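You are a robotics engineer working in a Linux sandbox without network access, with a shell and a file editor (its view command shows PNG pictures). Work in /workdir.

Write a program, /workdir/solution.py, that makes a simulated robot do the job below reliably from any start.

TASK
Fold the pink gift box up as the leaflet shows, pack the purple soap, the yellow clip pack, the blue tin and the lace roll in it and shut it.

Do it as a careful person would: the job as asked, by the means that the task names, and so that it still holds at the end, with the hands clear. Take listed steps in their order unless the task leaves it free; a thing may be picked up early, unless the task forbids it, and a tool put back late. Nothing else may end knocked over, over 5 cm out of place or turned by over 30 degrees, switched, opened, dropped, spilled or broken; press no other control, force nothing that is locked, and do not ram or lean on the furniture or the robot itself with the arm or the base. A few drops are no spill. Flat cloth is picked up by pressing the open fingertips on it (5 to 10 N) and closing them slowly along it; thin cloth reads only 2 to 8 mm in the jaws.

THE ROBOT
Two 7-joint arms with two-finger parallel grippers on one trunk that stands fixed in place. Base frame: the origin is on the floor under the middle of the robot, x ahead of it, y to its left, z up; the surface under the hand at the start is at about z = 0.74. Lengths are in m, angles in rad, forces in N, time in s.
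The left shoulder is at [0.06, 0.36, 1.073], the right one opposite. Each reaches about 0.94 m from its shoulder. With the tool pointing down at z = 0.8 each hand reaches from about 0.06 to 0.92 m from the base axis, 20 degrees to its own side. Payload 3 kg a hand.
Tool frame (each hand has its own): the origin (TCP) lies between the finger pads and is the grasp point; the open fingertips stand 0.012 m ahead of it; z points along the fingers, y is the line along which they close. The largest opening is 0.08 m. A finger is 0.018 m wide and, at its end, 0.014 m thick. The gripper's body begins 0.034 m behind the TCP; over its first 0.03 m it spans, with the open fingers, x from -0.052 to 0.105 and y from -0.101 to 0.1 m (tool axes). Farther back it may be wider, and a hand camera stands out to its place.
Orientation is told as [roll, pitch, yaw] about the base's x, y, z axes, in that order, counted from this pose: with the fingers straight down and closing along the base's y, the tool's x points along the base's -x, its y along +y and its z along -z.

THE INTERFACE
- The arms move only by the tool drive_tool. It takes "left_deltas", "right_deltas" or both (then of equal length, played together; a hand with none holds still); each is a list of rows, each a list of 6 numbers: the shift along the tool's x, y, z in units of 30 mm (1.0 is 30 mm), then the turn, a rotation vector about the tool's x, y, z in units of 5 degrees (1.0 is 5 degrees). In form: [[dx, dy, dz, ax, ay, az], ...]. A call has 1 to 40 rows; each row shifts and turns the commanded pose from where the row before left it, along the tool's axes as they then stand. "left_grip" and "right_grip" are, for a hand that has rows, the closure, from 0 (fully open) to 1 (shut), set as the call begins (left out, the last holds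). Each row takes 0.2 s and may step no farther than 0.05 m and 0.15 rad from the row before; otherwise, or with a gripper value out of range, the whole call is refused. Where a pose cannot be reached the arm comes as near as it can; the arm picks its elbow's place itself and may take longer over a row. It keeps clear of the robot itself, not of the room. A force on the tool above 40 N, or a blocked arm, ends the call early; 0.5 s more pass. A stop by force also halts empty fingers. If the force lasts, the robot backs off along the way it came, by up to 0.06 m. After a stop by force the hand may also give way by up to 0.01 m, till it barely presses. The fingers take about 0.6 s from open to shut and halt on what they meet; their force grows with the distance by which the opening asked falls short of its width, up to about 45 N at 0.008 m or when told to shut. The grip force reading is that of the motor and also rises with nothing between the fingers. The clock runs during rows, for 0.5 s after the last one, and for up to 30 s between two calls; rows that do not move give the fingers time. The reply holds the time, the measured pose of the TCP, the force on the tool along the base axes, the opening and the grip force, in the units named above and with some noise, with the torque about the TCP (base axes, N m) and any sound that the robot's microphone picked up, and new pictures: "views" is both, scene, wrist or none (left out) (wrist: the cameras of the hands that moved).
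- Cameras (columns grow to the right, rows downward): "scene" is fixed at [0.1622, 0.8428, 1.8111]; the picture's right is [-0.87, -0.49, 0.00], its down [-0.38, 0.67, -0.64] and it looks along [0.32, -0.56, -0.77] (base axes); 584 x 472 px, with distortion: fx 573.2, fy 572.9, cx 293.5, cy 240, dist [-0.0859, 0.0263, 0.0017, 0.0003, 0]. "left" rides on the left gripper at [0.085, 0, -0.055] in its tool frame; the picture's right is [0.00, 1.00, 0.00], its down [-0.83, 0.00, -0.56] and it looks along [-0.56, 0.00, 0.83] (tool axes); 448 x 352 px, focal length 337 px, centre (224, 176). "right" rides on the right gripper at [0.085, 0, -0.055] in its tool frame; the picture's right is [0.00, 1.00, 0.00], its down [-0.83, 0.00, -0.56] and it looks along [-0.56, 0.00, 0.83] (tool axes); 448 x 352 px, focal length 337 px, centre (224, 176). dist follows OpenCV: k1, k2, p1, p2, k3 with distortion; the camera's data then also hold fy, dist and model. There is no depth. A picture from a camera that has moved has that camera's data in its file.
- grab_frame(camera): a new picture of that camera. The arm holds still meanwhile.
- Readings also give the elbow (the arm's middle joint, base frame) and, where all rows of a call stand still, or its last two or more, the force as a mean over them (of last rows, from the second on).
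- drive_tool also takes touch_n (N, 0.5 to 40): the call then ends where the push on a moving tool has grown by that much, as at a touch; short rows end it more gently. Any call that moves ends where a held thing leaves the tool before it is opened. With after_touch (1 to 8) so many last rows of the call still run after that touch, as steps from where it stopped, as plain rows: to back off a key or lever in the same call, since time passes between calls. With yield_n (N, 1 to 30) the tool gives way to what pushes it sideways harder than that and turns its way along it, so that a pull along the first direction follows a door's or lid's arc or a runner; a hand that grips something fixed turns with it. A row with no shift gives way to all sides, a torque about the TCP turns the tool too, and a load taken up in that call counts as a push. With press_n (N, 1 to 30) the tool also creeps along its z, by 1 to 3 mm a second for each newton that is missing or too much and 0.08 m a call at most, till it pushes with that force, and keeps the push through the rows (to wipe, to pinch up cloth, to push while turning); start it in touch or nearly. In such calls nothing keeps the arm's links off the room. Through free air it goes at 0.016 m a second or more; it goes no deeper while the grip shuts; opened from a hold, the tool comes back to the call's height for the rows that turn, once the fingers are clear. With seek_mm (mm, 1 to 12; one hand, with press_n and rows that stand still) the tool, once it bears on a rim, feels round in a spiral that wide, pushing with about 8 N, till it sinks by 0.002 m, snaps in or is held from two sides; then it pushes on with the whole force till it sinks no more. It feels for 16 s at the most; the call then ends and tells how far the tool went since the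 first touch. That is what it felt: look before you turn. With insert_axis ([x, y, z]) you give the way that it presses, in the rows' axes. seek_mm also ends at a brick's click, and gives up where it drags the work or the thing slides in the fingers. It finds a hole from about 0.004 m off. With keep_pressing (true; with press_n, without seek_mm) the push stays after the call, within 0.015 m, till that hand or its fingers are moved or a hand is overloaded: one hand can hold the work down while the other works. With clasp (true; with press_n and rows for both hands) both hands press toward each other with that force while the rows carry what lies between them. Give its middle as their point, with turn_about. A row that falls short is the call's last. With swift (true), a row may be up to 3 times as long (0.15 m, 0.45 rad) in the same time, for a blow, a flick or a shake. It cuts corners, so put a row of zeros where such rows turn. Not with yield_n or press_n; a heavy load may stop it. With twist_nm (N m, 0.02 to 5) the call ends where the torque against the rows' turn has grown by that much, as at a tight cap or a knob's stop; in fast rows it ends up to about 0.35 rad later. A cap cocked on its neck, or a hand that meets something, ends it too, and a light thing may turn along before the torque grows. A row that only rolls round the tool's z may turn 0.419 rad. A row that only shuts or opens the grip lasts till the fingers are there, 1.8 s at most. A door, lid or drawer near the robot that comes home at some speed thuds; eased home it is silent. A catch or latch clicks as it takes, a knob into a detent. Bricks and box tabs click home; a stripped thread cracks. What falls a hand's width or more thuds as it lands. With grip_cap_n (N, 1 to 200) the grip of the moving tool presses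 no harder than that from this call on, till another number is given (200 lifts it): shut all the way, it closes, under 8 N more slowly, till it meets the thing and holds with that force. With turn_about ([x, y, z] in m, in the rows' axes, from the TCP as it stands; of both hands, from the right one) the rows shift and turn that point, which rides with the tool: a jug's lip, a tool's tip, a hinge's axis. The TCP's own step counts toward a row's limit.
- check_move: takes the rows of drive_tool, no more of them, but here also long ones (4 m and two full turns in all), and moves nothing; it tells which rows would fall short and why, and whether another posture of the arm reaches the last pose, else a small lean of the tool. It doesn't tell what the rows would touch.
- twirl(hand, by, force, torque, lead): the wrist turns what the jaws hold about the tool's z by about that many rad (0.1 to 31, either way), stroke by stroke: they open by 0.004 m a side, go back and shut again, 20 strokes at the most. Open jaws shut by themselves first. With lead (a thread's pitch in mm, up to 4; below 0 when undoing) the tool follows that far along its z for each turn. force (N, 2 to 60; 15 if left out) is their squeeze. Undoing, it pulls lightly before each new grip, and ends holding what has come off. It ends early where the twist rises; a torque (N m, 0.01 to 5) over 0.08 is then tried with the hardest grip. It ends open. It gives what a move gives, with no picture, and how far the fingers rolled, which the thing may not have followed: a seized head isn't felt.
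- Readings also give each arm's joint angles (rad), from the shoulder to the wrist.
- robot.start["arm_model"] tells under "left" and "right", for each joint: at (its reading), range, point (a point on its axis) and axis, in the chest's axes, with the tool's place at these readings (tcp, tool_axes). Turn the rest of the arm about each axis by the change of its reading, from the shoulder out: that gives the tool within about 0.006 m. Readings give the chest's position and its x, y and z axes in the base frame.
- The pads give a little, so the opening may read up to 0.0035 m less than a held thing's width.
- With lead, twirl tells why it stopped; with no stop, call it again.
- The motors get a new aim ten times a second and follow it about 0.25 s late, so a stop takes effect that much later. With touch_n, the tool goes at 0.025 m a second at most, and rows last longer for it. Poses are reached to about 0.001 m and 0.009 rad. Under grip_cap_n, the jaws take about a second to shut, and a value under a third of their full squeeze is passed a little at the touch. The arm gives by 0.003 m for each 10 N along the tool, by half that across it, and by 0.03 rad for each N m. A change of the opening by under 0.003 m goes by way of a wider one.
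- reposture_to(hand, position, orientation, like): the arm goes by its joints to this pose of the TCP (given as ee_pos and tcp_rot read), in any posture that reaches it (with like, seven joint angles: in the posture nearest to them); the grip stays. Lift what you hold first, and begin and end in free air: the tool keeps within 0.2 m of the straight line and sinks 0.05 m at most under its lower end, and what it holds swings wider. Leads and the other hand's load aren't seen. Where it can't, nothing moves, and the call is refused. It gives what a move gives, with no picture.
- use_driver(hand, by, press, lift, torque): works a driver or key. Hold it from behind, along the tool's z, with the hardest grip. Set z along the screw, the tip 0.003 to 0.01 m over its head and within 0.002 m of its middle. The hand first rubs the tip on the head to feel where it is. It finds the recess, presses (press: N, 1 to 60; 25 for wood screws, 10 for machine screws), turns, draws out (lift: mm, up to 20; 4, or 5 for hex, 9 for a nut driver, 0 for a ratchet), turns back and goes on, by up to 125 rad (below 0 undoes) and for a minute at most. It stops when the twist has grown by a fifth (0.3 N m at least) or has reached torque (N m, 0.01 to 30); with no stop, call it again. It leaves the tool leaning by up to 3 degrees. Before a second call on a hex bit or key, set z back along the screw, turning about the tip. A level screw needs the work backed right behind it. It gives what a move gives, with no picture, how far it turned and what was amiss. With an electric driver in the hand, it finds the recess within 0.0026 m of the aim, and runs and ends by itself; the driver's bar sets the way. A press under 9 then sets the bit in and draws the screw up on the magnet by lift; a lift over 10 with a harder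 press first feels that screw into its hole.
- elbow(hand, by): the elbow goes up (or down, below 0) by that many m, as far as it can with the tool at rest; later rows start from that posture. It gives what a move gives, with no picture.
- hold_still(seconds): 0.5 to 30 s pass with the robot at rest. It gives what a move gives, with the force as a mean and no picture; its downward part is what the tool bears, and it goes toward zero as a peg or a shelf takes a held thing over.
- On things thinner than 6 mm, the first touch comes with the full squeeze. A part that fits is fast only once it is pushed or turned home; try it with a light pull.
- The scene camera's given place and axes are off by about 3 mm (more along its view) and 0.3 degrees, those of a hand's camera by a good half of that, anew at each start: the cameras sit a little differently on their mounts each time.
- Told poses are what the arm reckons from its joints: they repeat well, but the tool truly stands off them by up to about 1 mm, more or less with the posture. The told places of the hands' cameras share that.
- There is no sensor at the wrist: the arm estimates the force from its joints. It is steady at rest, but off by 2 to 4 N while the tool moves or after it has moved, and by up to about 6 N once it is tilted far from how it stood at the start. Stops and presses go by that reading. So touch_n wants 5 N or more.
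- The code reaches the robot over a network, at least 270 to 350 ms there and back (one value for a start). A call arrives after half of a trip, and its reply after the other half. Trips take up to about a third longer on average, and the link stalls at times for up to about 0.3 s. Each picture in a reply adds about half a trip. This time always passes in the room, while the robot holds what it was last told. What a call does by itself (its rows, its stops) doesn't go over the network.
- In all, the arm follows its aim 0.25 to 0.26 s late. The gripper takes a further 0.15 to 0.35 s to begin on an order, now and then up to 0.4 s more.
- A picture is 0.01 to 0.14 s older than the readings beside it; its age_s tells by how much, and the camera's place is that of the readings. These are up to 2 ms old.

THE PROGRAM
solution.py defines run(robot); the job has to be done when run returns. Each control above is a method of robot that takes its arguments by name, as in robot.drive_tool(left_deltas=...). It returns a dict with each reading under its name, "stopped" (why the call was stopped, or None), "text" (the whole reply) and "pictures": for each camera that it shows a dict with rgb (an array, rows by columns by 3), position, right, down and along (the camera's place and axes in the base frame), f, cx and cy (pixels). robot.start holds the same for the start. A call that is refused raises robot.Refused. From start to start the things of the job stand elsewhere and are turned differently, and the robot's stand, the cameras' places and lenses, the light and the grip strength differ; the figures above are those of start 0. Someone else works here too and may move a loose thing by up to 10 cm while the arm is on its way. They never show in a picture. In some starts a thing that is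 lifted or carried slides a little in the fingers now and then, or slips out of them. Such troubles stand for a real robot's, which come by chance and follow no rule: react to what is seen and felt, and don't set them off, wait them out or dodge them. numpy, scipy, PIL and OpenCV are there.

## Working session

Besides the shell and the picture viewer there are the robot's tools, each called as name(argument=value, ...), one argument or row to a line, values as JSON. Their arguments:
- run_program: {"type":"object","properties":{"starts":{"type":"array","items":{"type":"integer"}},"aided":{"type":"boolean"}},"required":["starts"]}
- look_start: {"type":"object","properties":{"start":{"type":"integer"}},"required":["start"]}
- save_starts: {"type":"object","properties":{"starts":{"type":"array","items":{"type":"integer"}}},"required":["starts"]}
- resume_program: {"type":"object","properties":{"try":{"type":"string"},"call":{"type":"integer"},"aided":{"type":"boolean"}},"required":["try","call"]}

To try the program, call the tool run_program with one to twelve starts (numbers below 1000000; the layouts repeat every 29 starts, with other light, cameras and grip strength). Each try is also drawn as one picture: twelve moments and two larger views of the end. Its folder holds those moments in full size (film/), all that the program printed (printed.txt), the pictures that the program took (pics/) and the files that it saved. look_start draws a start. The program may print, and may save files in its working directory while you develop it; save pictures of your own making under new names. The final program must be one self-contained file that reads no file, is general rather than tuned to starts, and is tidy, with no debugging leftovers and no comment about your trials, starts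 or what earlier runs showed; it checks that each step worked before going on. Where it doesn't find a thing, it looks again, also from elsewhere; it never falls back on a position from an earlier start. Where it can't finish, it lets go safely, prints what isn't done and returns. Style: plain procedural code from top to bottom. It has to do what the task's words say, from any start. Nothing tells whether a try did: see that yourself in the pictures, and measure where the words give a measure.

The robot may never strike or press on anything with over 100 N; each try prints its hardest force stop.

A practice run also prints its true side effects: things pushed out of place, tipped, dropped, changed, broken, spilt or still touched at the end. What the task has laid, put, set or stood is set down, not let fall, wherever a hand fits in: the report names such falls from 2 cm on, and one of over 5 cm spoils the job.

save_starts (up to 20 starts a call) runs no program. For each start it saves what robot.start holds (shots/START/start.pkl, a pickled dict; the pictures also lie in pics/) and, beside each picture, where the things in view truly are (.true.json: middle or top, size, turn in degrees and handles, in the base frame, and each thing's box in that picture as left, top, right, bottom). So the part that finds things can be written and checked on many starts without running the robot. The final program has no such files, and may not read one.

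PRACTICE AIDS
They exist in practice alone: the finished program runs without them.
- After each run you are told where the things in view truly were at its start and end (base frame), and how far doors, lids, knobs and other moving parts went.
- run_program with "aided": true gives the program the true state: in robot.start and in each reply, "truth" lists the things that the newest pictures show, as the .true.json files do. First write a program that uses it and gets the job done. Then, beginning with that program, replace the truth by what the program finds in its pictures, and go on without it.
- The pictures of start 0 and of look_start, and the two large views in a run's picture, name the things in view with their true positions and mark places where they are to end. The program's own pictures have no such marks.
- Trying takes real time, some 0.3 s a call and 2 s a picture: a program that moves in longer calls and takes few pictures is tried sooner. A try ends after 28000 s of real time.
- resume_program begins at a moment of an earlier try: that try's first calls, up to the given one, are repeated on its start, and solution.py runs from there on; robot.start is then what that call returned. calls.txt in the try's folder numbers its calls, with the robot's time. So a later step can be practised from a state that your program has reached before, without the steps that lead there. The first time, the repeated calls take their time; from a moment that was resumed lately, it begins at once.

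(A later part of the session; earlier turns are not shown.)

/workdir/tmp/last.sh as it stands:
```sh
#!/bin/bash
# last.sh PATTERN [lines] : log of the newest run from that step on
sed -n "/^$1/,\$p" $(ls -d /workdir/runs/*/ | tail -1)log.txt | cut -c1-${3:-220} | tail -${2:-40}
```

```bash
cd /workdir && cat src/p3.py
```

```text
# ---------------------------------------------------------------- looking

def footprint():
    """Points round the outside of the box as it is folded now, in the box frame."""
    frames = panel_frames((0, 0, 0), state.angles)
    corners = np.vstack([apply(pose, outline(name, CARD / 2))[:, :2] for name, pose in frames.items()])
    hull = cv2.convexHull(corners.astype(np.float32))[:, 0]
    return np.vstack([np.linspace(a, b, int(np.linalg.norm(b - a) / 30) + 1, endpoint=False)
                      for a, b in zip(hull, np.roll(hull, -1, 0))])


def box_middle():
    rim = footprint()
    return apply(box_frame(), (*(rim.min(0) + rim.max(0)) / 2, 0))[:2]


def photograph(poses):
    """Pictures from these poses or, if the arms can't get there, from where they have stopped."""
    wide = {hand: 80 for hand in HANDS}
    for _ in range(2):
        try:
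            travel(poses, rest=2, pictures=True, openings=wide)
            if not any(map(wound_up, HANDS)):
                return new_views()
            zero_drift()
            break
        except Trouble as trouble:
            print("on the way to a look:", trouble)
            let_go()
            zero_drift()
    set_openings(wide, pictures=True)
    return new_views()


def facing_poses(x, y, height=220):
    """Both hands over the table, their cameras looking at (x, y) from either side."""
    x = np.clip(x, 400, 620)
    return {hand: tip(x, y + s * 170, TABLE_Z + height, -90 * s) for hand, s in SIDE_OF.items()}


def locate(views, choices=()):
    """Find the box and the angles of its creased panels in these pictures; False if they don't fit."""
    fit(views, reaches=(10, 6))
    if mismatch(views) > 0.015:
        search(views, state.place[2] + np.arange(-24, 25, 4))
        fit(views, reaches=(10, 6))
    scan(views, choices)
    fit(views, state.creased)
    for turns in (np.arange(-24, 25, 4), np.arange(-180, 180, 6)):
        if mismatch(views) > 0.025:
            search(views, state.place[2] + turns)
            fit(views, reaches=(10, 6))
            scan(views, choices)
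            for name in state.creased:
                scan(views, [{name: angle} for angle in range(0, 121, 12)])
            fit(views, state.creased)
    return mismatch(views) < 0.04


def look(choices=()):
    """Measure the box from above with both hands' cameras."""
    for height in (220, 300, 380, 240):
        middle = box_middle()
        found = locate(photograph(facing_poses(*middle, height)), choices)
        if found and np.linalg.norm(box_middle() - middle) < 50:
            return
    raise Unfinished("the box could not be made out")


def survey():
    """Find the table's edge, the board and the flat box, and learn how the cameras sit."""
    for x, y in ((540, 0), (480, -60), (600, 60), (540, 0)):
        views = photograph({"left": tip(x, 480 + y, 1140, -90), "right": tip(x, -300 + y / 2, 1090, 90, 12)})
        state.edge = find_table_edge(views)
        search(views, range(-180, 180, 5))
        fit(views)
        if mismatch(views) > 0.05 or not map_obstacles(views):
            continue
        x, y = box_middle()
        views += photograph(facing_poses(x, y))
        views += photograph({hand: tip(np.clip(x - 60, 370, 540), y + s * 150, TABLE_Z + 250)
                             for hand, s in SIDE_OF.items()})
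        fit(views, calibrate=True)
        if max(mismatch([view]) for view in views[2:]) < 0.02:
            return
        state.mount = {hand: np.zeros(6) for hand in HANDS}
    raise Unfinished("the flat box or the goods were not found")


# ---------------------------------------------------------------- where to work on the box

FEEL_DEPTH = 2.5


def go(paths, hold=0, feel=False, force=None, **options):
    """One move of a step: poses of the box frame for each hand, and the seconds to stay after it.

    With feel, the hand ends the move FEEL_DEPTH below a surface, and its later heights count from there.
    With force, it ends the move against something and is set to push so; its next move keeps that push.
    """
    paths = {hand: way if isinstance(way, list) else [way] for hand, way in paths.items()}
    return SimpleNamespace(paths=paths, hold=hold, feel=feel, force=force, skips=[], options=options)


def unless(condition, *moves):
    """These moves, each to be left out if condition() is true when its turn comes."""
    for one in moves:
        one.skips.append(condition)
    return moves


def excess(values):
    """By how much the greatest of each row of values is over 0."""
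    return np.maximum(values, 0).max(-1)


def room_at(points):
    cells = (points[..., 1::-1] - MAP_CORNER[::-1]) / MAP_CELL
    return sample(state.room, np.clip(cells, 0, np.array(state.room.shape[::-1]) - 1))


def box_trouble(boxes, margin=0):
    """How badly the box would lie in these frames: near the board or the leaflet, or off the table."""
    points = footprint() @ np.swapaxes(boxes[:, :2, :2], 1, 2) + boxes[:, None, :2, 3]
    return (2 * excess(state.margin + margin - room_at(points)) + 2 * excess(points[..., 0] - state.edge - TABLE_DEPTH)
            + excess(200 - points[..., 0]) + np.maximum(0, state.edge + 60 - boxes[:, 0, 3]))


def unit(vectors):
    return vectors / np.linalg.norm(vectors, axis=-1, keepdims=True)


def arm_shape(hand, poses):
    """An arm with its elbow up: its reach, the wrist's bend, and spheres (middle, radius) round wrist and forearm."""
    axis = poses[..., :3, 2]
    flange = poses[..., :3, 3] - 210 * axis
    arm = flange - shoulder(hand)
    outward = unit(arm - (arm * axis).sum(-1, keepdims=True) * axis)
    wrist, right = flange - 88 * outward, np.cross(axis, outward)
    arm = wrist - shoulder(hand)
    reach, ahead = np.linalg.norm(arm, axis=-1), unit(arm * (1, 1, 0))
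    forearm = 12 + np.degrees(np.arcsin(-arm[..., 2] / reach) + np.arccos(np.clip((reach + 47500 / reach) / 786, -1, 1)))
    back = sin(forearm)[..., None] * (0, 0, 1) - cos(forearm)[..., None] * ahead
    bend = np.degrees(np.arctan2(-axis[..., 2], (axis * ahead).sum(-1))) - forearm
    spheres = [(flange - 40 * axis, 48), (flange + 40 * axis, 48), (wrist, 55), (wrist + 85 * right, 47),
               (wrist + 70 * right + 90 * back, 45), (wrist + 15 * right + 190 * back, 58)]
    return SimpleNamespace(reach=reach, bend=bend, spheres=spheres)


def hand_trouble(hand, poses):
    """How badly a hand would do in each row of poses: out of reach, or near what it must not touch."""
    wrist, arm = poses[..., :3, 3] - 210 * poses[..., :3, 2], arm_shape(hand, poses)
    twist = np.abs(heading(hand, poses) - easy_heading(hand, poses))
    ends = np.array([(0, 103, -34), (0, -103, -34), (107, 0, -52), (0, 0, 12)], float)
    ends = ends @ np.swapaxes(poses[..., :3, :3], -1, -2) + poses[..., None, :3, 3]
    heights = ends[..., 2] - TABLE_Z
    beyond = (ends[..., 0] - 0.3 * heights).max(-1) - state.edge - TABLE_DEPTH
    crowding = np.max([(40 - room_at(ends[..., k, :])) * (heights[..., k] < 35) for k in range(4)], 0)
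    return (excess(arm.reach - 675) + 0.02 * arm.reach.max(-1) - 12 + excess(260 - arm.reach) + excess(300 - wrist[..., 0])
            + 4 * excess(-25 - arm.bend) + 2 * excess(twist - 140) + 2 * excess(beyond) + 2 * excess(crowding))


def arms_gap(poses):
    """The gap between the arms at each pair of poses."""
    left, right = (arm_shape(hand, poses[hand]).spheres for hand in HANDS)
    return np.min([np.linalg.norm(a - b, axis=-1) - size - more for a, size in left for b, more in right], 0)


def arms_trouble(poses):
    """How near the arms come to touching or crossing, in each row of pairs of poses."""
    wrists = {hand: (pose[..., :3, 3] - 230 * pose[..., :3, 2])[..., :2] for hand, pose in poses.items()}
    trouble = 2.5 * excess(28 - arms_gap(poses))
    for hand, other in (HANDS, HANDS[::-1]):
        arm, wrist = wrists[other] - shoulder(other)[:2], wrists[hand] - shoulder(other)[:2]
        part = (arm * wrist).sum(-1) / (arm * arm).sum(-1)
        aside = SIDE_OF[hand] * (arm[..., 0] * wrist[..., 1] - arm[..., 1] * wrist[..., 0]) / np.linalg.norm(arm, axis=-1)
        trouble = trouble + excess((175 - aside) * (part < 0.92))
    return trouble


def snapshots(moves):
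    """The hands' poses at moments through a step, one for every few centimetres that a hand goes."""
    shots, now = [], {}
    for one in moves:
        for index in range(max(len(way) for way in one.paths.values())):
            now = dict(now, **{hand: way[index] for hand, way in one.paths.items() if index < len(way)})
            if not shots or max(np.abs((now[hand] - shots[-1][hand])[:3] * (100, 100, 100, 1)).max() for hand in now) > 35:
                shots.append(now)
        if one.hold or one.force is not None:
            shots.append(now)
    return shots


def step_trouble(moves, boxes):
    """How badly these moves would go with the box in each of these frames."""
    shots = snapshots(moves)
    poses = {hand: boxes[:, None] @ np.array([shot[hand] for shot in shots]) for hand in shots[0]}
    total = sum(hand_trouble(hand, poses[hand]) for hand in poses)
    return total + arms_trouble(poses) if len(poses) == 2 else total


def rehearse(moves, place):
    """Whether the robot says that it could make these moves with the box at that place."""
    box = on_table(place)
    stages = [{hand: box @ shot[hand] if hand in shot else parked(hand) for hand in HANDS} for shot in snapshots(moves)]
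    return can_follow(stages_to(stages[0])[1:] + stages[1:])


def troubles_at(places, ways, failures=()):
    """How badly each way of doing a step would go at each place; failures (way, place) count against."""
    table = np.array([step_trouble(moves, on_table(places)) for moves in ways])
    for number, place in failures:
        table[number] += 14 * (np.abs(places - place) < (30, 30, 15)).all(1)
    return table


def workable(ways, troubles, place, limit):
    """The number of the best way that is under this limit of trouble and passes its rehearsal, or None."""
    return next((k for k in np.argsort(troubles) if troubles[k] < limit and rehearse(ways[k], place)), None)


def best_place(steps, failures):
    """The place that suits the first of these steps, and as far as can be the others too."""
    places = np.stack(np.meshgrid(state.edge + np.arange(60, 340, 12), np.arange(-40, 380, 20),
                                  np.arange(-130, -40, 10), indexing="ij"), -1).reshape(-1, 3)
    lying = box_trouble(on_table(places), 8)
    places, lying = places[lying < lying.min() + 25], lying[lying < lying.min() + 25]
    table = troubles_at(places, steps[0], failures)
    troubles = [table.min(0)] + [troubles_at(places, ways).min(0) for ways in steps[1:]]
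    later = np.minimum(np.max(troubles, 0), 40) + 0.3 * np.minimum(np.mean(troubles, 0), 40)
    costs = 2 * (lying + troubles[0]) + later + 0.05 * np.abs(places[:, 2] + 90)
    first = places[costs.argmin()]
    for _ in range(10):
        best = costs.argmin()
        if workable(steps[0], table[:, best], places[best], troubles[0][best] + 10) is not None:
            return places[best]
        costs += 1000 * (np.abs(places - places[best]) < (20, 30, 15)).all(1)
    return first


def side_grip(s, v, z, yaw=90, out=0):
    """The pose for pinching a raised side as it stands."""
    lean = turned_about((s * 91.5, 0, CARD / 2), (0, s * (90 - state.angles[NAME_OF[s] + " side"]), 0))
    return lean @ tip(s * (91.5 + out), v, z, yaw)


def carry_to(target):
    """Pinch a raised side, slide the box to an open spot, turn it there and slide it to the target."""
    rim = footprint()
    centre = (rim.min(0) + rim.max(0)) / 2
    start, end = (np.array([*apply(on_table(place), (*centre, 0))[:2], place[2]]) for place in (state.place, target))
    spots = [(x, y) for x in state.edge + np.arange(90, 340, 30) for y in np.arange(0, 460, 30)]
    routes, swing = [], wrap(end[2] - start[2])
    for turn in (swing, swing - 360 * np.sign(swing)):
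        for spot in spots + [start[:2], end[:2]]:
            corners = [start, (*spot, start[2]), (*spot, start[2] + turn), (*end[:2], start[2] + turn)]
            routes.append(np.vstack([np.linspace(a, b, 12) for a, b in zip(corners, corners[1:])]))
    routes = np.array(routes)
    boxes = on_table(routes) @ frame((*-centre, 0))
    lying = box_trouble(boxes.reshape(-1, 4, 4)).reshape(boxes.shape[:2])
    costs = 2 * lying.max(1) + lying.mean(1) + 0.02 * np.linalg.norm(np.diff(routes, axis=1), axis=2).sum(1)
    grips = [(hand, s, yaw) for hand in HANDS for s in NAME_OF if state.angles[NAME_OF[s] + " side"] > 55
             for yaw in ((90, 270) if state.angles["back wall"] < 15 else (90,))]
    if not grips:
        return
    costs = np.array([costs + 2 * hand_trouble(hand, boxes @ side_grip(s, 0, 28, yaw)) for hand, s, yaw in grips])
    which, route = np.unravel_index(costs.argmin(), costs.shape)
    hand, s, yaw = grips[which]
    grip = side_grip(s, 0, 28, yaw)
    perform([go({hand: side_grip(s, 0, 90, yaw)}, openings={hand: 40}), go({hand: grip}, step=20),
             go({hand: grip}, openings={hand: 0}, rest=4)], spots=routes[route])
    way = [box @ frame((0, 0, 1.5)) @ grip for box in boxes[route, [0, 11, *range(13, 24), 35]]]
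    way = [pose for k, pose in enumerate(way) if k == 0 or not np.allclose(pose, way[k - 1])]
    try:
        drive({hand: way + [boxes[route, -1] @ grip]}, step=16, rest=1)
    finally:
        held = state.aim[hand] @ np.linalg.inv(grip)
        state.place = np.array([*held[:2, 3], np.degrees(np.arctan2(held[1, 0], held[0, 0]))])
    perform([go({hand: grip}, openings={hand: 30}, rest=2), go({hand: side_grip(s, 0, 80, yaw)}, step=20)], hover=False)


def parked(hand, *spots):
    """A pose that faces the box, out of the way of the other hand's work on it and at these spots."""
    s = SIDE_OF[hand]
    y = s * (360 + max(s * spot[1] for spot in (box_middle(), *spots)))
    return tip(450, np.clip(y, -480, 640), TABLE_Z + 260, -90 * s, -12)


def perform(moves, hover=True, spots=()):
    """Play a step's moves; after the first, which only hovers, see that the box is still in its place."""
    if hover:
        zero_drift()
        first, moves = moves[0], moves[1:]
        poses = {hand: box_frame() @ first.paths[hand][0] if hand in first.paths else parked(hand, *spots)
                 for hand in HANDS}
        travel(poses, rest=2, pictures=True, **first.options)
        views, place = new_views(), state.place
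        wrong = mismatch(views, sliver=15)
        fit(views, reaches=(8, 4), give=0.5)
        shift, state.place = np.linalg.norm((state.place - place) * (1, 1, 2)), place
        if shift > 4 + state.doubts or wrong > 0.035 * (1 + state.doubts):
            state.doubts += 1
            raise Trouble("the box is not where it was")
        state.doubts = 0
    level, push = {hand: np.zeros(3) for hand in HANDS}, {}
    for one in moves:
        if any(skip() for skip in one.skips):
            continue
        shifts = {hand: frame(level[hand] + push.pop(hand, 0)) for hand in one.paths}
        move({hand: [shifts[hand] @ pose for pose in way] for hand, way in one.paths.items()}, **one.options)
        for hand in one.paths:
            if one.feel:
                level[hand][2] = np.clip((tool_pose(hand) - state.aim[hand])[2, 3] - FEEL_DEPTH, -1, 1.5)
            if one.force is not None:
                push[hand] = bear(hand, one.force)
        if one.hold:
            wait(one.hold)


def choose_way(steps, failures=(), carrying=True):
    """The number of the way to do the first of these steps; the box is moved first if it lies badly for that."""
    ways = steps[0]
    troubles = troubles_at(state.place[None], ways, failures)[:, 0]
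    number = workable(ways, troubles, state.place, 15 - box_trouble(box_frame()[None])[0])
    if number is None and carrying and max(state.angles["left side"], state.angles["right side"]) > 55:
        place = best_place(steps, failures)
        if np.abs(wrap(place[2] - state.place[2])) > 4 or np.linalg.norm(place[:2] - state.place[:2]) > 8:
            carry_to(place)
            look()
            troubles = troubles_at(state.place[None], ways, failures)[:, 0]
    if number is None:
        number = workable(ways, troubles, state.place, 80)
    return troubles.argmin() if number is None else number


def attempt(name, steps, carrying=True):
    """Choose a way to do the first of these steps and play it; False if that broke off."""
    earlier = state.tried.setdefault(name, [])
    try:
        number = choose_way(steps, earlier, carrying)
        earlier.append((number, state.place))
        perform(steps[0][number])
        return True
    except Trouble as trouble:
        print(f"{name}: {trouble}")
        let_go()
        return False
```

```bash
cd /workdir && ls runs/004_start0 runs/004_start0/pics runs/005_start0/pics runs/006_start0/pics 2>/dev/null | head -70; ls pics old | head -80; cat src/dbg.py
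```

```text
runs/004_start0:
calls.txt
film
film.png
pics
pics.pkl
printed.txt
solution.py

runs/004_start0/pics:
000_left.json
000_left.png
000_right.json
000_right.png
000_scene.json
000_scene.png
001_left.json
001_left.png
002_left.json
002_left.png
003_left.json
003_left.png
005_left.json
005_left.png
006_left.json
006_left.png
007_left.json
007_left.png
009_left.json
009_left.png
010_left.json
010_left.png
011_left.json
011_left.png
013_left.json
013_left.png
014_left.json
014_left.png
015_left.json
015_left.png
017_left.json
017_left.png
018_left.json
018_left.png
019_left.json
019_left.png
021_left.json
021_left.png

runs/005_start0/pics:
000_left.json
000_left.png
000_right.json
000_right.png
000_scene.json
000_scene.png
013_scene.json
013_scene.png
022_scene.json
022_scene.png
024_scene.json
024_scene.png
026_scene.json
026_scene.png
028_scene.json
028_scene.png
029_left.json
029_left.png
030_right.json
030_right.png
old:
e1.py
e10.py
e11.py
e12.py
e13.py
e14.py
e15.py
e16.py
e17.py
e2.py
e3.py
e4.py
e5.py
e6.py
e7.py
e8.py
e9.py
solution_092.py
solution_094.py
src_076
src_077b
src_084
src_088
src_091
src_092
src_094

pics:


# ======== development only
import pickle, os, time as _time, json as _json
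np.set_printoptions(precision=1, suppress=True, linewidth=220)
CFG = _json.loads('''@CFG@''')
_D = SimpleNamespace(calls=0, T={}, new=[], done=[], log=None, n=0, t0=_time.time())
_TN = {'left wing': 'left lid wing', 'right wing': 'right lid wing', 'flap': 'lid flap'}
def _ab(n): return ''.join(w[0] for w in n.split()).upper() if n != 'flap' else 'LF'
def _note(r):
    tr = r.get('truth')
    if tr:
        tr = tr['things'] if isinstance(tr, dict) else tr
        _D.new = [t['name'] for t in tr]; _D.T.update({t['name']: t for t in tr})
def _true():
    b = _D.T.get('pink gift box') if 'pink gift box' in _D.new else None
    an = {n: _D.T['pink gift box ' + _TN.get(n, n)]['now'] for n in PANELS if 'pink gift box ' + _TN.get(n, n) in _D.new}
    return (np.array([b['centre'][0] * 1000, b['centre'][1] * 1000, b['yaw']]) if b else None), an
class _Robot:
    def __init__(s, r): s.r = r; s.Refused = r.Refused; s.start = r.start
    def __getattr__(s, name):
        def call(*a, **k):
            t0 = _time.time()
            try: r = getattr(s.r, name)(*a, **k)
            except s.Refused as e: _say('REFUSED', name, e); raise
            _D.calls += 1; _note(r)
            if name == 'check_move': print(_D.calls, 'CHECK', f'{_time.time()-t0:.1f}s', len(k['left_deltas']), r['text'][:CFG.get('chk', 160)].replace('\n', ' / '), file=_D.log, flush=True)
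            if name == 'reposture_to' and wound_up(k['hand']): _say(_D.calls, 'UNWIND', k['hand'], np.degrees(state.reply[k['hand'] + '_joint angles']).round(), np.degrees(r[k['hand'] + '_joint angles']).round(), r['stopped'], f"t={r['time']:.0f}")
            if name in ('drive_tool', 'hold_still'):
                B = np.linalg.inv(box_frame()); keep = state.reply; state.reply = r
                t = f"{_D.calls} t={r['time']:.0f}"
                for h in HANDS:
                    if h + '_deltas' in k or name == 'hold_still':
                        t += f" {h[0]}{fingertip(B @ tool_pose(h))} F{np.round(B[:3, :3] @ np.array(r[h + '_wrist_force'])).astype(int)} o{opening(h):.0f}" + ''.join(f" q{j+1}={np.degrees(r[h + '_joint angles'][j]):.0f}" for j in (2, 4) if abs(r[h + '_joint angles'][j]) > 1.9) + (f"/{r[h + '_grasp_force']:.0f}" if r[h + '_grasp_force'] > 3 else '')
                state.reply = keep
                if r['stopped']: t += ' STOP ' + str(r['stopped'])[:200]
                t += ''.join(' ' + l[:200] for l in r['text'].split('\n') if 'heard' in l or 'short' in l)
                if name == 'drive_tool' and CFG.get('peek') and _D.step in CFG['peek'] and k.get('views') != 'wrist':
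                    cam = CFG.get('cam', 'scene'); cam = [h for h in HANDS if h + '_deltas' in k][-1] if cam == 'own' else cam
                    _note(s.r.grab_frame(camera=cam)); _D.calls += 1; p, an = _true()
                    t += ' | ' + ' '.join(f'{_ab(n)}={a:.0f}' for n, a in an.items() if n in CFG.get('show', PANELS) and abs(a) > 0.6)
                    if p is not None: t += f" box{apply(B, (*p[:2], 740))[:2]} {wrap(p[2] - state.place[2]):.0f}"
                print(t, file=_D.log, flush=True)
            return r
        return call
def _say(*a):
    print(*a, file=_D.log, flush=True)
_new_views = new_views
def new_views():
    _D.n += 1
    keep = {k: v for k, v in vars(state).items() if k not in ('robot', 'room', 'tried')}
    if CFG.get('save', 1): pickle.dump(dict(state=keep, step=_D.step, calls=_D.calls), open(f'v{_D.n:03d}.pkl', 'wb'))
    _D.views = _new_views()
    return _D.views
def _report(tag):
    p, an = _true()
    t = f"{tag} v{_D.n} c{_D.calls} t={state.reply['time']:.0f} at[{state.place[0]:.0f},{state.place[1]:.0f},{state.place[2]:.0f}] mm={mismatch(_D.views):.3f}"
    if p is not None: t += f" err[{state.place[0]-p[0]:.1f},{state.place[1]-p[1]:.1f},{wrap(state.place[2]-p[2]):.1f}]"
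    for n in PANELS:
        if n == _D.step or (n in an and abs(an[n] - state.angles[n]) > 4) or (_D.step == 'front wall' and n in ('wall top', 'inner wall')) or (_D.step == 'shut' and n in ('lid', 'back wall', 'flap', 'left wing', 'right wing')):
            t += f" {_ab(n)}={state.angles[n]:.0f}/{an[n]:.0f}" if n in an else f" {_ab(n)}={state.angles[n]:.0f}"
    _say(t)
_look = look
def look(*a, **k):
    try: _look(*a, **k)
    finally:
        _report('  look'); pickle.dump(dict(state={k: v for k, v in vars(state).items() if k not in ('robot', 'tried')}, done=_D.done, calls=_D.calls, n=_D.n), open(f'ck_{_D.calls}.pkl', 'wb'))
_find = find
def find(name):
    l = _find(name); t = _D.T.get(name); sp, ins = in_box(l.place)
    _say(f"  find v{_D.n} c{_D.calls} L{l.level:.0f} " + (f"in{sp} y{wrap(2*(l.place[2]-state.place[2]-90))/2*(not GOODS[name].round):.0f}" if ins else f"{l.place}") + (f" err{l.place[:2] - np.array(t['centre'][:2]) * 1000}" if t else ''))
    if ins: _report('   box')
    return l
_carry_to = carry_to
def carry_to(t):
    _say('  carry', np.array(t)); _carry_to(t)
def _step(fn, name):
    def wrapped(*a, **k):
        n = name(*a)
        if n in _D.done: return
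        _D.step = n
        pickle.dump(dict(state={k: v for k, v in vars(state).items() if k not in ('robot', 'tried')}, done=_D.done, calls=_D.calls, n=_D.n), open(f'ck_{_D.calls}.pkl', 'wb'))
        if CFG.get('until') == n: raise SystemExit
        _say(f'{n} (call {_D.calls}, real {_time.time()-_D.t0:.0f})')
        out = fn(*a, **k); _D.done.append(n)
        if n == 'survey': _report(f'  edge {state.edge}')
        return out
    return wrapped
survey = _step(survey, lambda: 'survey')
crease = _step(crease, lambda p, *a: p)
lock_front_wall = _step(lock_front_wall, lambda *a: 'front wall')
_pack = pack
def pack(name):
    if name in CFG.get('mess', {}):
        onto, part, z = CFG['mess'][name]
        l = find(name); hand, grip = best_grip(name, l); pick_up(name, l, hand, grip)
        d = (state.lying[onto].place[:2] - l.place[:2]) * part; up = lifted(state.aim[hand], z)
        drive({hand: [up, frame((*d, 0)) @ up]}, step=10, rest=1); release(hand, name, grip); _say('  messed', name)
    _pack(name)
pack = _step(pack, lambda n, *a: n)
_pack_goods = pack_goods
def pack_goods():
    if 'lace roll' not in _D.done: _pack_goods()
if 'shut_box' in globals(): shut_box = _step(shut_box, lambda *a: 'shut')
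TRIES = CFG.get('tries', TRIES)
_begin = begin
def begin(robot):
    _D.log = open('log.txt', 'w'); _D.step = ''
    _begin(_Robot(robot)); _note(robot.start)
    if CFG.get('resume'):
        c = pickle.load(open(CFG['resume'], 'rb'))
        vars(state).update(c['state']); _D.done = c['done'] + CFG.get('done', []); _D.calls = c['calls']; _D.n = c['n']
_print = print
def print(*a, **k):
    if 'file' not in k and _D.log: _print('!!', *a, file=_D.log, flush=True)
    _print(*a, **k)
```

```bash
cd /workdir && python3 - <<'E'
import glob,cv2,numpy as np
fs=sorted(glob.glob('runs/004_start0/pics/0*_left.png'))[:16]
ims=[cv2.putText(cv2.resize(cv2.imread(f),(300,236)),f.split('/')[-1][:3],(4,18),0,0.6,(0,0,255),2) for f in fs]
while len(ims)%4: ims.append(np.zeros_like(ims[0]))
cv2.imwrite('tmp/m0.png',np.vstack([np.hstack(ims[i:i+4]) for i in range(0,len(ims),4)]))
E
```

```text
(no output)
```

View /workdir/tmp/m0.png

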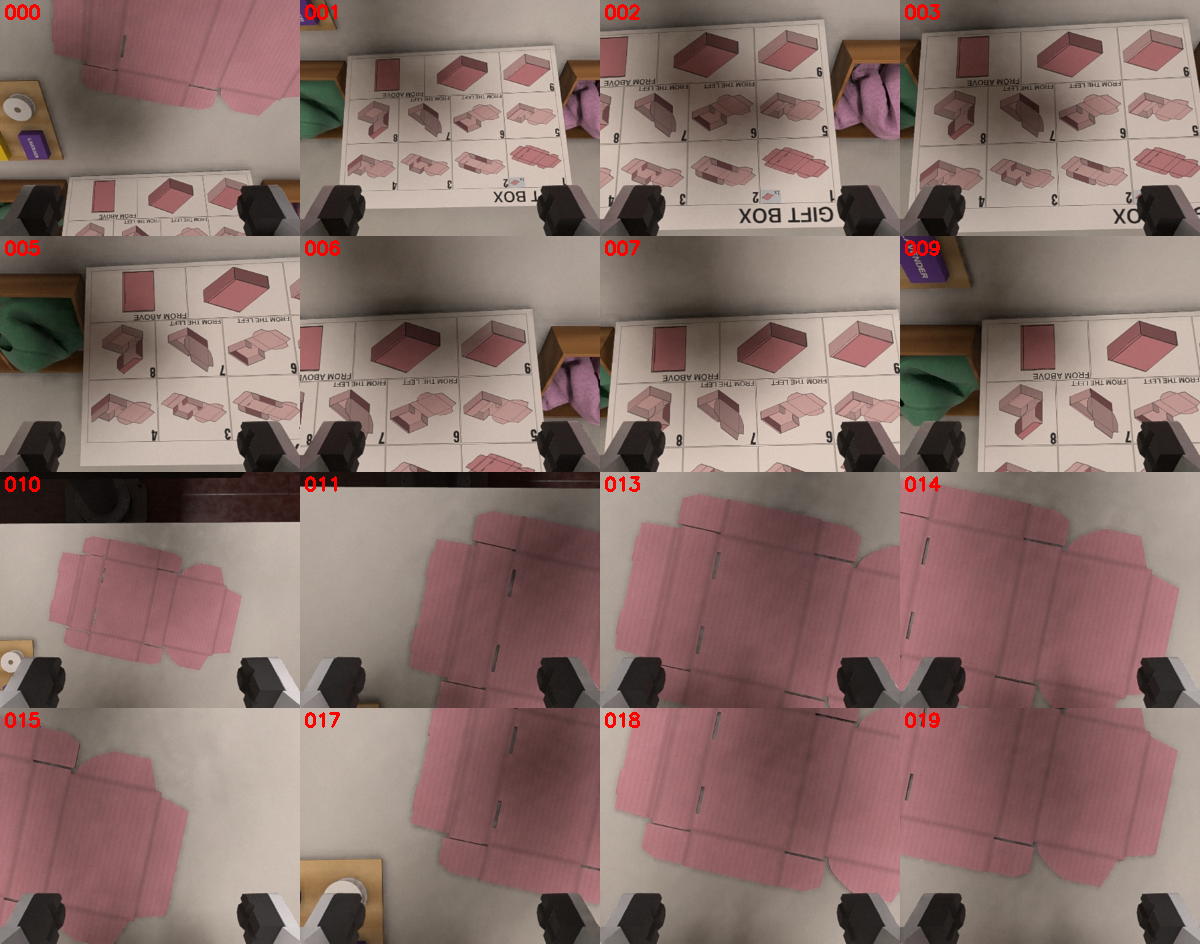

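```bash
cd /workdir && sed -n '/^def other(/,$p' src/p5.py; cat src/p9.py
```

```text
def other(hand):
    return HANDS[1 - HANDS.index(hand)]


def placed_rim(name, lying):
    return apply(on_table(lying.place), good_rim(name, lying.level + GOODS[name].height))


def clash(poses, width, but, loaded=False):
    """How far the box and the goods, all but one, would come within 5 mm of a hand at these poses."""
    points = [apply(pose, EDGE_POINTS[name, CARD][0]) for name, pose in panel_frames(state.place, state.angles).items()
              if name != "base"]
    for name, lying in state.lying.items():
        rim = placed_rim(name, lying)
        points += [np.linspace(rim, corner, 9).reshape(-1, 3) for corner in rim[::len(rim) // 4]] * (name != but)
    points = np.vstack(points)
    fingers = [((-9, 9), sorted((s * width / 2, s * (width / 2 + thick))), z)
               for s in (-1, 1) for thick, z in ((14, (-5, 12)), (24, (-34, -8)))]
    low, high = np.moveaxis(np.array(HAND_BLOCKS + fingers + [LOAD_BLOCK] * loaded), 2, 0)
    seen = [apply(np.linalg.inv(pose), points)[:, None] for pose in poses]
    return max(0, 5 + max(np.minimum(one - low, high - one).min(2).max() for one in seen))


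def pose_trouble(hand, *poses):
    return hand_trouble(hand, np.array([poses]))[0]


def viewpoints(spot):
    """Hands and poses for looking straight down on a spot, the easiest first."""
    x, y = np.clip(spot[0], 330, state.edge + TABLE_DEPTH - 60), spot[1]
    options = [(hand, yaw, tip(x, y, TABLE_Z + 215, yaw, 25)) for hand in HANDS for yaw in range(0, 360, 45)]
    options.sort(key=lambda one: pose_trouble(one[0], one[2]) + 0.03 * abs(wrap(one[1] + 90 * SIDE_OF[one[0]])))
    return [(hand, pose) for hand, _, pose in options]


def inspect(spot, viewpoint=0):
    """Look straight down on a spot; the goods that lie there are noted and their names returned."""
    hand, pose = viewpoints(spot)[viewpoint]
    views = photograph({hand: pose, other(hand): parked(other(hand), spot)})
    if in_box(spot)[1] and not locate(views):
        look()
    found = {name: sight(name, view) for name in GOODS for view in views if view.hand == hand}
    found = {name: lying for name, lying in found.items() if lying}
    state.lying.update(found)
    state.expected.update({name: lying.place[:2] for name, lying in found.items()})
    return found


def find(name):
    """Look for a good where it ought to be, then round that spot, then all over the table."""
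    spot = state.expected.get(name, state.board)
    near = [spot + 110 * np.array([cos(a), sin(a)]) for a in range(0, 360, 90)]
    far = [(state.edge + x, y) for y in range(-420, 481, 180) for x in (130, 370)]
    state.lying.pop(name, None)
    for where, viewpoint in [(spot, 0), (spot, 2), (spot, 3)] + [(one, 0) for one in near + [state.place] + far]:
        if name in inspect(where, viewpoint):
            return state.lying[name]
    raise Unfinished(f"the {name} was not found lying flat")


def spans(name):
    """For each size that the jaws can span: the tool's yaws on the good, and its poses for setting it down."""
    kind = GOODS[name]
    u, v = kind.slot
    if kind.round:
        return [(kind.width, range(0, 360, 30), [tip(u, v, DEEPEST, 90)])]
    return [(kind.width, (90, 270), [tip(u, 0, DEEPEST, yaw) for yaw in (0, 180)]),
            (kind.length, (0, 180), [tip(0.62 * u, -5, DEEPEST, 90)])]


def grips_on(name, lying):
    """The ways of gripping a good: the hand's pose there and in the box, and the jaws' opening on and off it."""
    kind, grips = GOODS[name], []
    z = DEEPEST if lying.level == CARD else lying.level + GRIP_HEIGHT
    for across, yaws, drops in spans(name):
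        shifts = (0,) if kind.round else np.linspace(-1, 1, 5) * (kind.width + kind.length - across - 22) / 2
        grips += [SimpleNamespace(pose=on_table(lying.place) @ tip(0, 0, z, yaw) @ frame((shift, 0, 0)),
                                  drop=drop @ frame((shift, 0, 0)), shift=shift, across=across, wide=min(80, across + spare))
                  for yaw in yaws for drop in drops for shift in shifts for spare in (18, 12, 7)]
    return grips


def packing_ways():
    """The right hand's poses in the box, for choosing where the box is to stand."""
    return [[go({"right": lifted(spans(name)[0][2][k], z)}) for name in GOODS for z in (120, 0)] for k in (0, -1)]


def best_grip(name, lying):
    """The hand and the grip that will give the least trouble and have not failed yet."""
    def trouble(hand, pose):
        return pose_trouble(hand, lifted(pose, 25), lifted(pose, 110))

    failures, options = state.tried.setdefault(name, []), []
    for grip in grips_on(name, lying):
        cost = 5 * clash([grip.pose], grip.wide, name) + 0.3 * abs(grip.shift) + grip.across - 0.5 * grip.wide
        cost += 10 * sum(np.abs(grip.pose - pose)[:2].max() < 4 for pose in failures)
        end = box_frame() @ grip.drop
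        for hand in HANDS:
            swing = abs(heading(hand, grip.pose) - heading(hand, end))
            options.append((cost + trouble(hand, grip.pose) + trouble(hand, end) + 0.03 * swing, hand, grip))
    return min(options, key=lambda option: option[0])[1:]


def holds(hand, grip):
    return abs(opening(hand) - grip.across + 1) < 4


def lower(hand, pose):
    """Go down to a pose, or to a touch on the way; the result is how far short the hand has stopped."""
    try:
        drive({hand: pose}, step=5, rest=1, touch_n=TOUCH)
    except Trouble:
        pass
    return state.aim[hand][2, 3] - pose[2, 3]


def carry(hand, name, grip, end, **options):
    """Take a held good to a pose: up, across as low as is clear, and down."""
    start = state.aim[hand]
    for height in (78, 110, 150, SAFE_Z):
        way = [lifted(pose, max(0, TABLE_Z + height - fingertip(pose)[2])) for pose in (start, end)]
        if clash(poses_between(hand, *way, 12), grip.across, name, loaded=True) == 0:
            break
    drive({hand: way + [end], other(hand): []}, step=25, **options)
    if not holds(hand, grip):
        raise Trouble("it has slipped")


def release(hand, name, grip):
    set_openings({hand: grip.across + 6}, rest=4)
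    state.expected[name] = state.aim[hand][:2, 3]
    state.lying.pop(name, None)
    drive({hand: lifted(state.aim[hand], 60)}, step=12)


def pick_up(name, lying, hand, grip):
    """Grip a good after a last look at it from close by."""
    zero_drift()
    travel({hand: lifted(grip.pose, 105), other(hand): parked(other(hand), lying.place)},
           rest=2, pictures=True, openings={hand: grip.wide})
    closer = next(sight(name, view) for view in new_views() if view.hand == hand)
    if closer is None or np.linalg.norm(closer.place[:2] - lying.place[:2]) > 6:
        state.doubts += 1
        if lying.level != CARD and state.doubts < (4 if closer else 2):
            raise Trouble("it is not where it was")
        closer = lying
    state.doubts = 0
    turn = 0 if GOODS[name].round else wrap(2 * (closer.place[2] - lying.place[2])) / 2
    pose = on_table((*closer.place[:2], lying.place[2] + turn)) @ np.linalg.inv(on_table(lying.place)) @ grip.pose
    pose = lifted(pose, closer.level - lying.level)
    drive({hand: [lifted(pose, 65), lifted(pose, 52 if lying.level == CARD else 27)]}, step=20)
    short = lower(hand, pose)
    if short > 7:
        state.tried[name].append(grip.pose)
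        if len(state.tried[name]) < 3:      # after that, it may well lie on top of what the finger has met
            raise Trouble("a finger came down on something")
    drive({hand: lifted(state.aim[hand], 2 * (short > 0.5))}, rest=7, openings={hand: 0}, grip_cap_n=SQUEEZE)
    if not holds(hand, grip):
        raise Trouble("the jaws did not close on it squarely")


def put_in(name, lying, hand, grip):
    """Move a good into the box. If it can't be set down there, it goes back to where it was."""
    pick_up(name, lying, hand, grip)
    taken_from = state.aim[hand]
    try:
        for _ in range(3):
            place = state.place
            carry(hand, name, grip, box_frame() @ lifted(grip.drop, 120), rest=2, pictures=True)
            if not locate(new_views()):
                raise Trouble("the box is not where it was")
            if np.linalg.norm(state.place[:2] - place[:2]) < 15:
                break
        move({hand: [lifted(grip.drop, 100), lifted(grip.drop, 62)]}, step=20)
        short = lower(hand, box_frame() @ grip.drop)     # a good that has slid in the jaws meets the floor early
        if short > 12.5 or not holds(hand, grip):
            raise Trouble("it did not go in")
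        release(hand, name, grip)
    except Trouble:
        state.expected[name] = state.aim[hand][:2, 3]
        wait(1)
        if state.pinching[hand] and opening(hand) > 10:
            carry(hand, name, grip, lifted(taken_from, 30))
            lower(hand, taken_from)
            release(hand, name, grip)
        look()
        raise


def shoving_ways(name, lying):
    """Push a good toward its place in the box, along u or else along v; none if it lies badly for that."""
    kind, (spot, inside) = GOODS[name], in_box(lying.place)
    askew = 0 if kind.round else abs(wrap(2 * (lying.place[2] - state.place[2] - 90))) / 2
    if not inside or askew > 25:
        return []

    def finger(along, z=DEEPEST + 2.5):
        return tip(*(spot + way * (along - behind)), z, 90)

    for axis, least, behind in ((0, 6, kind.length / 2 + NEARLY_SHUT / 2 + 14), (1, 2, kind.width / 2 + 9)):
        to_go = kind.slot[axis] - spot[axis]
        way, far = np.eye(2)[axis] * np.sign(to_go), abs(to_go)
        for gap in (7, 3):
            if far > least and clash([box_frame() @ finger(-gap)], NEARLY_SHUT, name) < 3.5:
                return [[go({hand: finger(-gap, 130)}, openings={hand: NEARLY_SHUT}), go({hand: finger(-gap, 60)}, step=20),
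                         go({hand: finger(-gap)}, step=5, touch_n=TOUCH), go({hand: finger(far)}, step=3, rest=1),
                         go({hand: finger(far - 6)}, step=3), go({hand: finger(far - 6, 80)}, step=20)] for hand in HANDS]
    return []


def stowed(name, lying):
    """Whether a good lies on the box's floor, clear of where the lid's wings and flap will come."""
    rim = apply(np.linalg.inv(box_frame()), placed_rim(name, lying))[:, :2]
    low, high = GOODS[name].zone
    return (rim >= low).all() and (rim <= high).all()


def pack(name):
    for _ in range(2 * TRIES):
        lying = find(name)
        if stowed(name, lying):
            return
        try:
            if ways := shoving_ways(name, lying):
                perform(ways[troubles_at(state.place[None], ways).argmin()])
                continue
            hand, grip = best_grip(name, lying)
            if lying.level == CARD and clash([grip.pose], grip.wide, name) > 5.5:
                return      # it is in the box, and no finger fits in beside it
            put_in(name, lying, hand, grip)
        except Trouble as trouble:
            print(f"{name}: {trouble}")
            let_go()
    if not in_box(find(name).place)[1]:
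        raise Unfinished(f"the {name} could not be packed")


def pack_goods():
    state.packing, state.margin = True, 54
    try:
        choose_way([packing_ways(), shutting_ways()])
    except Trouble as trouble:
        print("moving the box:", trouble)
        let_go()
        look()
    for name in GOODS:
        pack(name)
    seen = inspect(state.place)
    for name in GOODS:
        if name not in seen or not in_box(seen[name].place)[1]:
            pack(name)


# ---------------------------------------------------------------- shutting the lid

HANDOVER = 51           # the lid's angle at which the hands change over to the wings


def straddle(s, lid, out, up=0):
    """Open jaws astride the lid's edge and its wing, with the lid at this angle on the upright back wall."""
    pose = frame((89 + out, 220, 21.85 - up), (0, 140, 0)) @ tip(0, 0, 0, 270, -10, at=(9, -17))
    return mirrored(lid_swing(90, lid) @ pose, s)


def lid_finger(s, v, z):
    return tip(s * 35, v + 9, z, 270)


def on_lid(s, lid, off=0):
    arm = np.interp(lid, (0, 90), (112, 100))
    return lid_finger(s, 66.6 - arm * sin(lid) + 1.5 * cos(lid) + off, 50.5 + arm * cos(lid) + 1.5 * sin(lid) + off)


def swing_lid(worker, holder, s):
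    """Hold the front wall down and push the lid up and over till its wings are just above the sides."""
    def press(z):
        return tip(0, -64, z, 90, -40, at=(9, 0))

    back, lid = state.angles["back wall"], state.angles["back wall"] + state.angles["lid"]
    v = 66.6 + 49 * cos(back) + 125.5 * cos(lid) + 20
    first = int(np.clip(np.degrees(np.arctan2(49 * sin(back) + 124 * sin(lid), v - 86.6)), 25, 88))
    rising = [lid_finger(s, 66.6 + 174.5 * cos(a) + 1.5 * sin(a), 1.5 + 173 * sin(a) - np.interp(a, (30, 43, 90), (22, 29, 10)))
              for a in range(first, 89, 3)]
    return [go({holder: press(90), worker: lid_finger(s, v, 200)}, openings={holder: 50, worker: NEARLY_SHUT}),
            go({holder: press(58)}, step=12), go({holder: press(48)}, step=2, rest=1),
            go({worker: lid_finger(s, v, fingertip(rising[0])[2])}, step=20),
            go({worker: rising + [on_lid(s, a) for a in range(3, HANDOVER + 1, 3)]}, hold=8),
            go({holder: press(60)}, step=3),
            go({holder: mirrored(tip(-60, -120, 110, 90, -20), s)}),
            go({holder: mirrored(tip(-200, -80, 150, 90), s)}, openings={holder: 34})]


def tuck_wings(worker, holder, s):
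    """Take the lid over by its wings, one hand after the other, squeeze them in and lower it.

    The wings are squeezed till one of them lies on its finger's pad, which centres the loose box.
    """
    def approach(side):
        return [straddle(side, HANDOVER, out, up) for out, up in ((60, 30), (25, 8), (25, 0))]

    def both(*stages):
        """Each stage: the lid's angle, how far the jaws are out and up, and how far the box is drawn forward."""
        return {hand: [frame((0, -drawn, 0)) @ straddle(side, angle, out, up) for angle, out, up, drawn in stages]
                for hand, side in ((worker, s), (holder, -s))}

    squeeze = [(47, 18, 0, 3), (44, 13, 0, 4), (41, 9, 0, 5), (37, 2, 0, 6), (37, -6, 0, 7), (37, -14, 0, 9), (38, -14, 0, 16)]
    sink = [(a, np.interp(a, (53, 68), (-14, 8)), 0, 16 + (min(a, 62) - 38) / 2) for a in range(41, 72, 3)]
    return [go({holder: approach(-s)}, step=15),
            go({worker: on_lid(s, HANDOVER, 25)}, step=6),
            go({worker: [mirrored(tip(200, 60, 200, 180), s), mirrored(tip(220, 0, 180, 90), s)]}, openings={worker: 34}),
            go({worker: approach(s)}, step=15),
            go(both(*squeeze, *sink), step=9, hold=5),
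            go(both((71, 14, 12, 28)), step=4), go(both((71, 40, 50, 28)), step=12)]


def shutting_ways():
    return [swing_lid(*hands, s) + tuck_wings(*hands, s) for hands, s in ((HANDS[::-1], 1), (HANDS, -1))]


def press_lid(hand, s):
    """One finger presses the lid home; on the way the other dips to bend the flap in past the front wall."""
    gap, seen = 40, min(state.angles["back wall"], 90)
    first = min(seen + state.angles["lid"] - 90, 67)

    def jaws(lid, tilt, off=0):
        back = np.interp(lid, (76, 90), (seen, 90))
        spot = apply(lid_swing(back, lid + 90 - back), (0, 202, 0))
        return mirrored(tip(*spot, 0, 0, tilt, at=(0, gap / 2)) @ frame((0, -off / 4, -off)), s)

    dipping = np.linspace((first + 1, first - 69), (68, 26), 7)
    home = [(70, 27), (72, 24.5), (76, 19), (80, 12.5), (85, 4.5), (90.5, -4.5)]
    return [go({hand: jaws(first, first - 70, 60)}, openings={hand: gap}),
            go({hand: jaws(first, first - 70, 20)}, step=12),
            go({hand: [jaws(*stage) for stage in dipping]}, step=2, rest=1),
            go({hand: [jaws(*stage) for stage in home[:3]]}, step=2, touch_n=15),
            go({hand: [jaws(*stage) for stage in home[3:]]}, step=3, hold=8),
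            go({hand: lifted(jaws(*home[-1]), 11)}, step=3), go({hand: lifted(jaws(*home[-1]), 50)}, step=15)]


def wings_inside():
    return min(state.angles[panel] for panel in ("back wall", "left wing", "right wing")) > 76 and state.angles["lid"] > 50


def shut_box():
    """Tuck the wings in and press the lid home, till it is seen to stay down with no hand on it."""
    def shape(back, lid):
        return {"back wall": back, "lid": lid, **{name + " wing": 88 if lid > 45 else 55 for name in NAME_OF.values()}}

    state.margin = 0
    shapes = [shape(back, lid) for back in (35, 50, 65, 80, 90) for lid in range(0, 91, 10)]
    for _ in range(TRIES + 1):
        if wings_inside():
            if attempt("lid", [[press_lid(hand, s) for hand in HANDS for s in NAME_OF]], carrying=False):
                state.angles.update(shape(89, 92))
                wait(5)
        elif attempt("wings", [shutting_ways()]):
            state.angles.update(shape(89, 66))
            state.place = state.place + (*box_frame()[:2, 1] * -35, 0)
        look(shapes)
        if wings_inside() and state.angles["back wall"] > 84 and state.angles["back wall"] + state.angles["lid"] > 177:
            return
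    raise Unfinished("the lid would not stay shut")


# ---------------------------------------------------------------- the job

def begin(robot):
    state.robot, state.reply = robot, robot.start
    state.aim = {hand: tool_pose(hand) for hand in HANDS}
    state.mount = {hand: np.zeros(6) for hand in HANDS}
    state.pinching = {hand: False for hand in HANDS}
    state.place = np.array([520.0, 170.0, 0.0])
    state.angles = {name: 0.0 for name in PANELS}
    state.white, state.lying, state.expected, state.tried = {}, {}, {}, {}
    state.creased, state.packing, state.margin = [], False, 14
    state.clicks = state.doubts = 0


def run(robot):
    begin(robot)
    jobs = [("finding the box", survey), ("folding the box", fold_box), ("packing the goods", pack_goods),
            ("shutting the lid", shut_box)]
    for number, (_, job) in enumerate(jobs):
        try:
            job()
        except (Trouble, Unfinished) as trouble:
            let_go()
            print(f"Stopped: {trouble}. Not done: {', '.join(name for name, _ in jobs[number:])}.")
            return
    print("The box is folded, packed and shut.")
```

```bash
cd /workdir && python3 - <<'E'
import cv2,numpy as np
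a=cv2.imread('runs/004_start0/pics/003_left.png')[::-1,::-1]
cv2.imwrite('tmp/m0.png',cv2.resize(a[20:310,0:430],None,fx=3,fy=3,interpolation=cv2.INTER_CUBIC))
E
cat runs/094_start132/calls.txt | wc -l; sed -n '/^PANELS/,/^def /p' src/p2.py | head -70; cat src/gather.py; cat last.sh
```

```text
375
PANELS = describe_panels()


def panel_frames(place, angles):


import pickle
def run(robot):
    state.robot=robot; state.reply=robot.start; state.clicks=0
    state.aim={h:tool_pose(h) for h in HANDS}
    out=[]
    def shot(t,**k):
        travel(t,rest=2,pictures=True,**k)
        for h in HANDS:
            m=np.linalg.inv(state.aim[h])@tool_pose(h); print(h[0],np.round(m[:3,3],1),np.round(turn_of(m),2),end=' ')
        print(round(state.reply['time'],1))
        out.append({k:v for k,v in state.reply.items()})
    shot({'left':tip(540,480,1140,-90),'right':tip(540,-300,1090,90,12)})
    T={}
    for r in (robot.start,state.reply):
        tr=r['truth']; tr=tr['things'] if isinstance(tr,dict) else tr
        T.update({t['name']:t for t in tr})
    b=T['pink gift box']; c=apply(on_table(b['centre'][0]*1000,b['centre'][1]*1000,b['yaw']),(0,50,0))
    x=np.clip(c[0],430,600)
    shot({'left':tip(x,c[1]+170,960,-90),'right':tip(x,c[1]-170,960,90)})
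    shot({'left':tip(x-60,c[1]+150,990,0),'right':tip(x-60,c[1]-150,990,0)})
    pickle.dump(out,open('views.pkl','wb'))
#!/bin/bash
d=$(ls -d runs/*_* | sort -V | tail -1); echo $d; cat $d/printed.txt | cut -c1-${1:-260}
```

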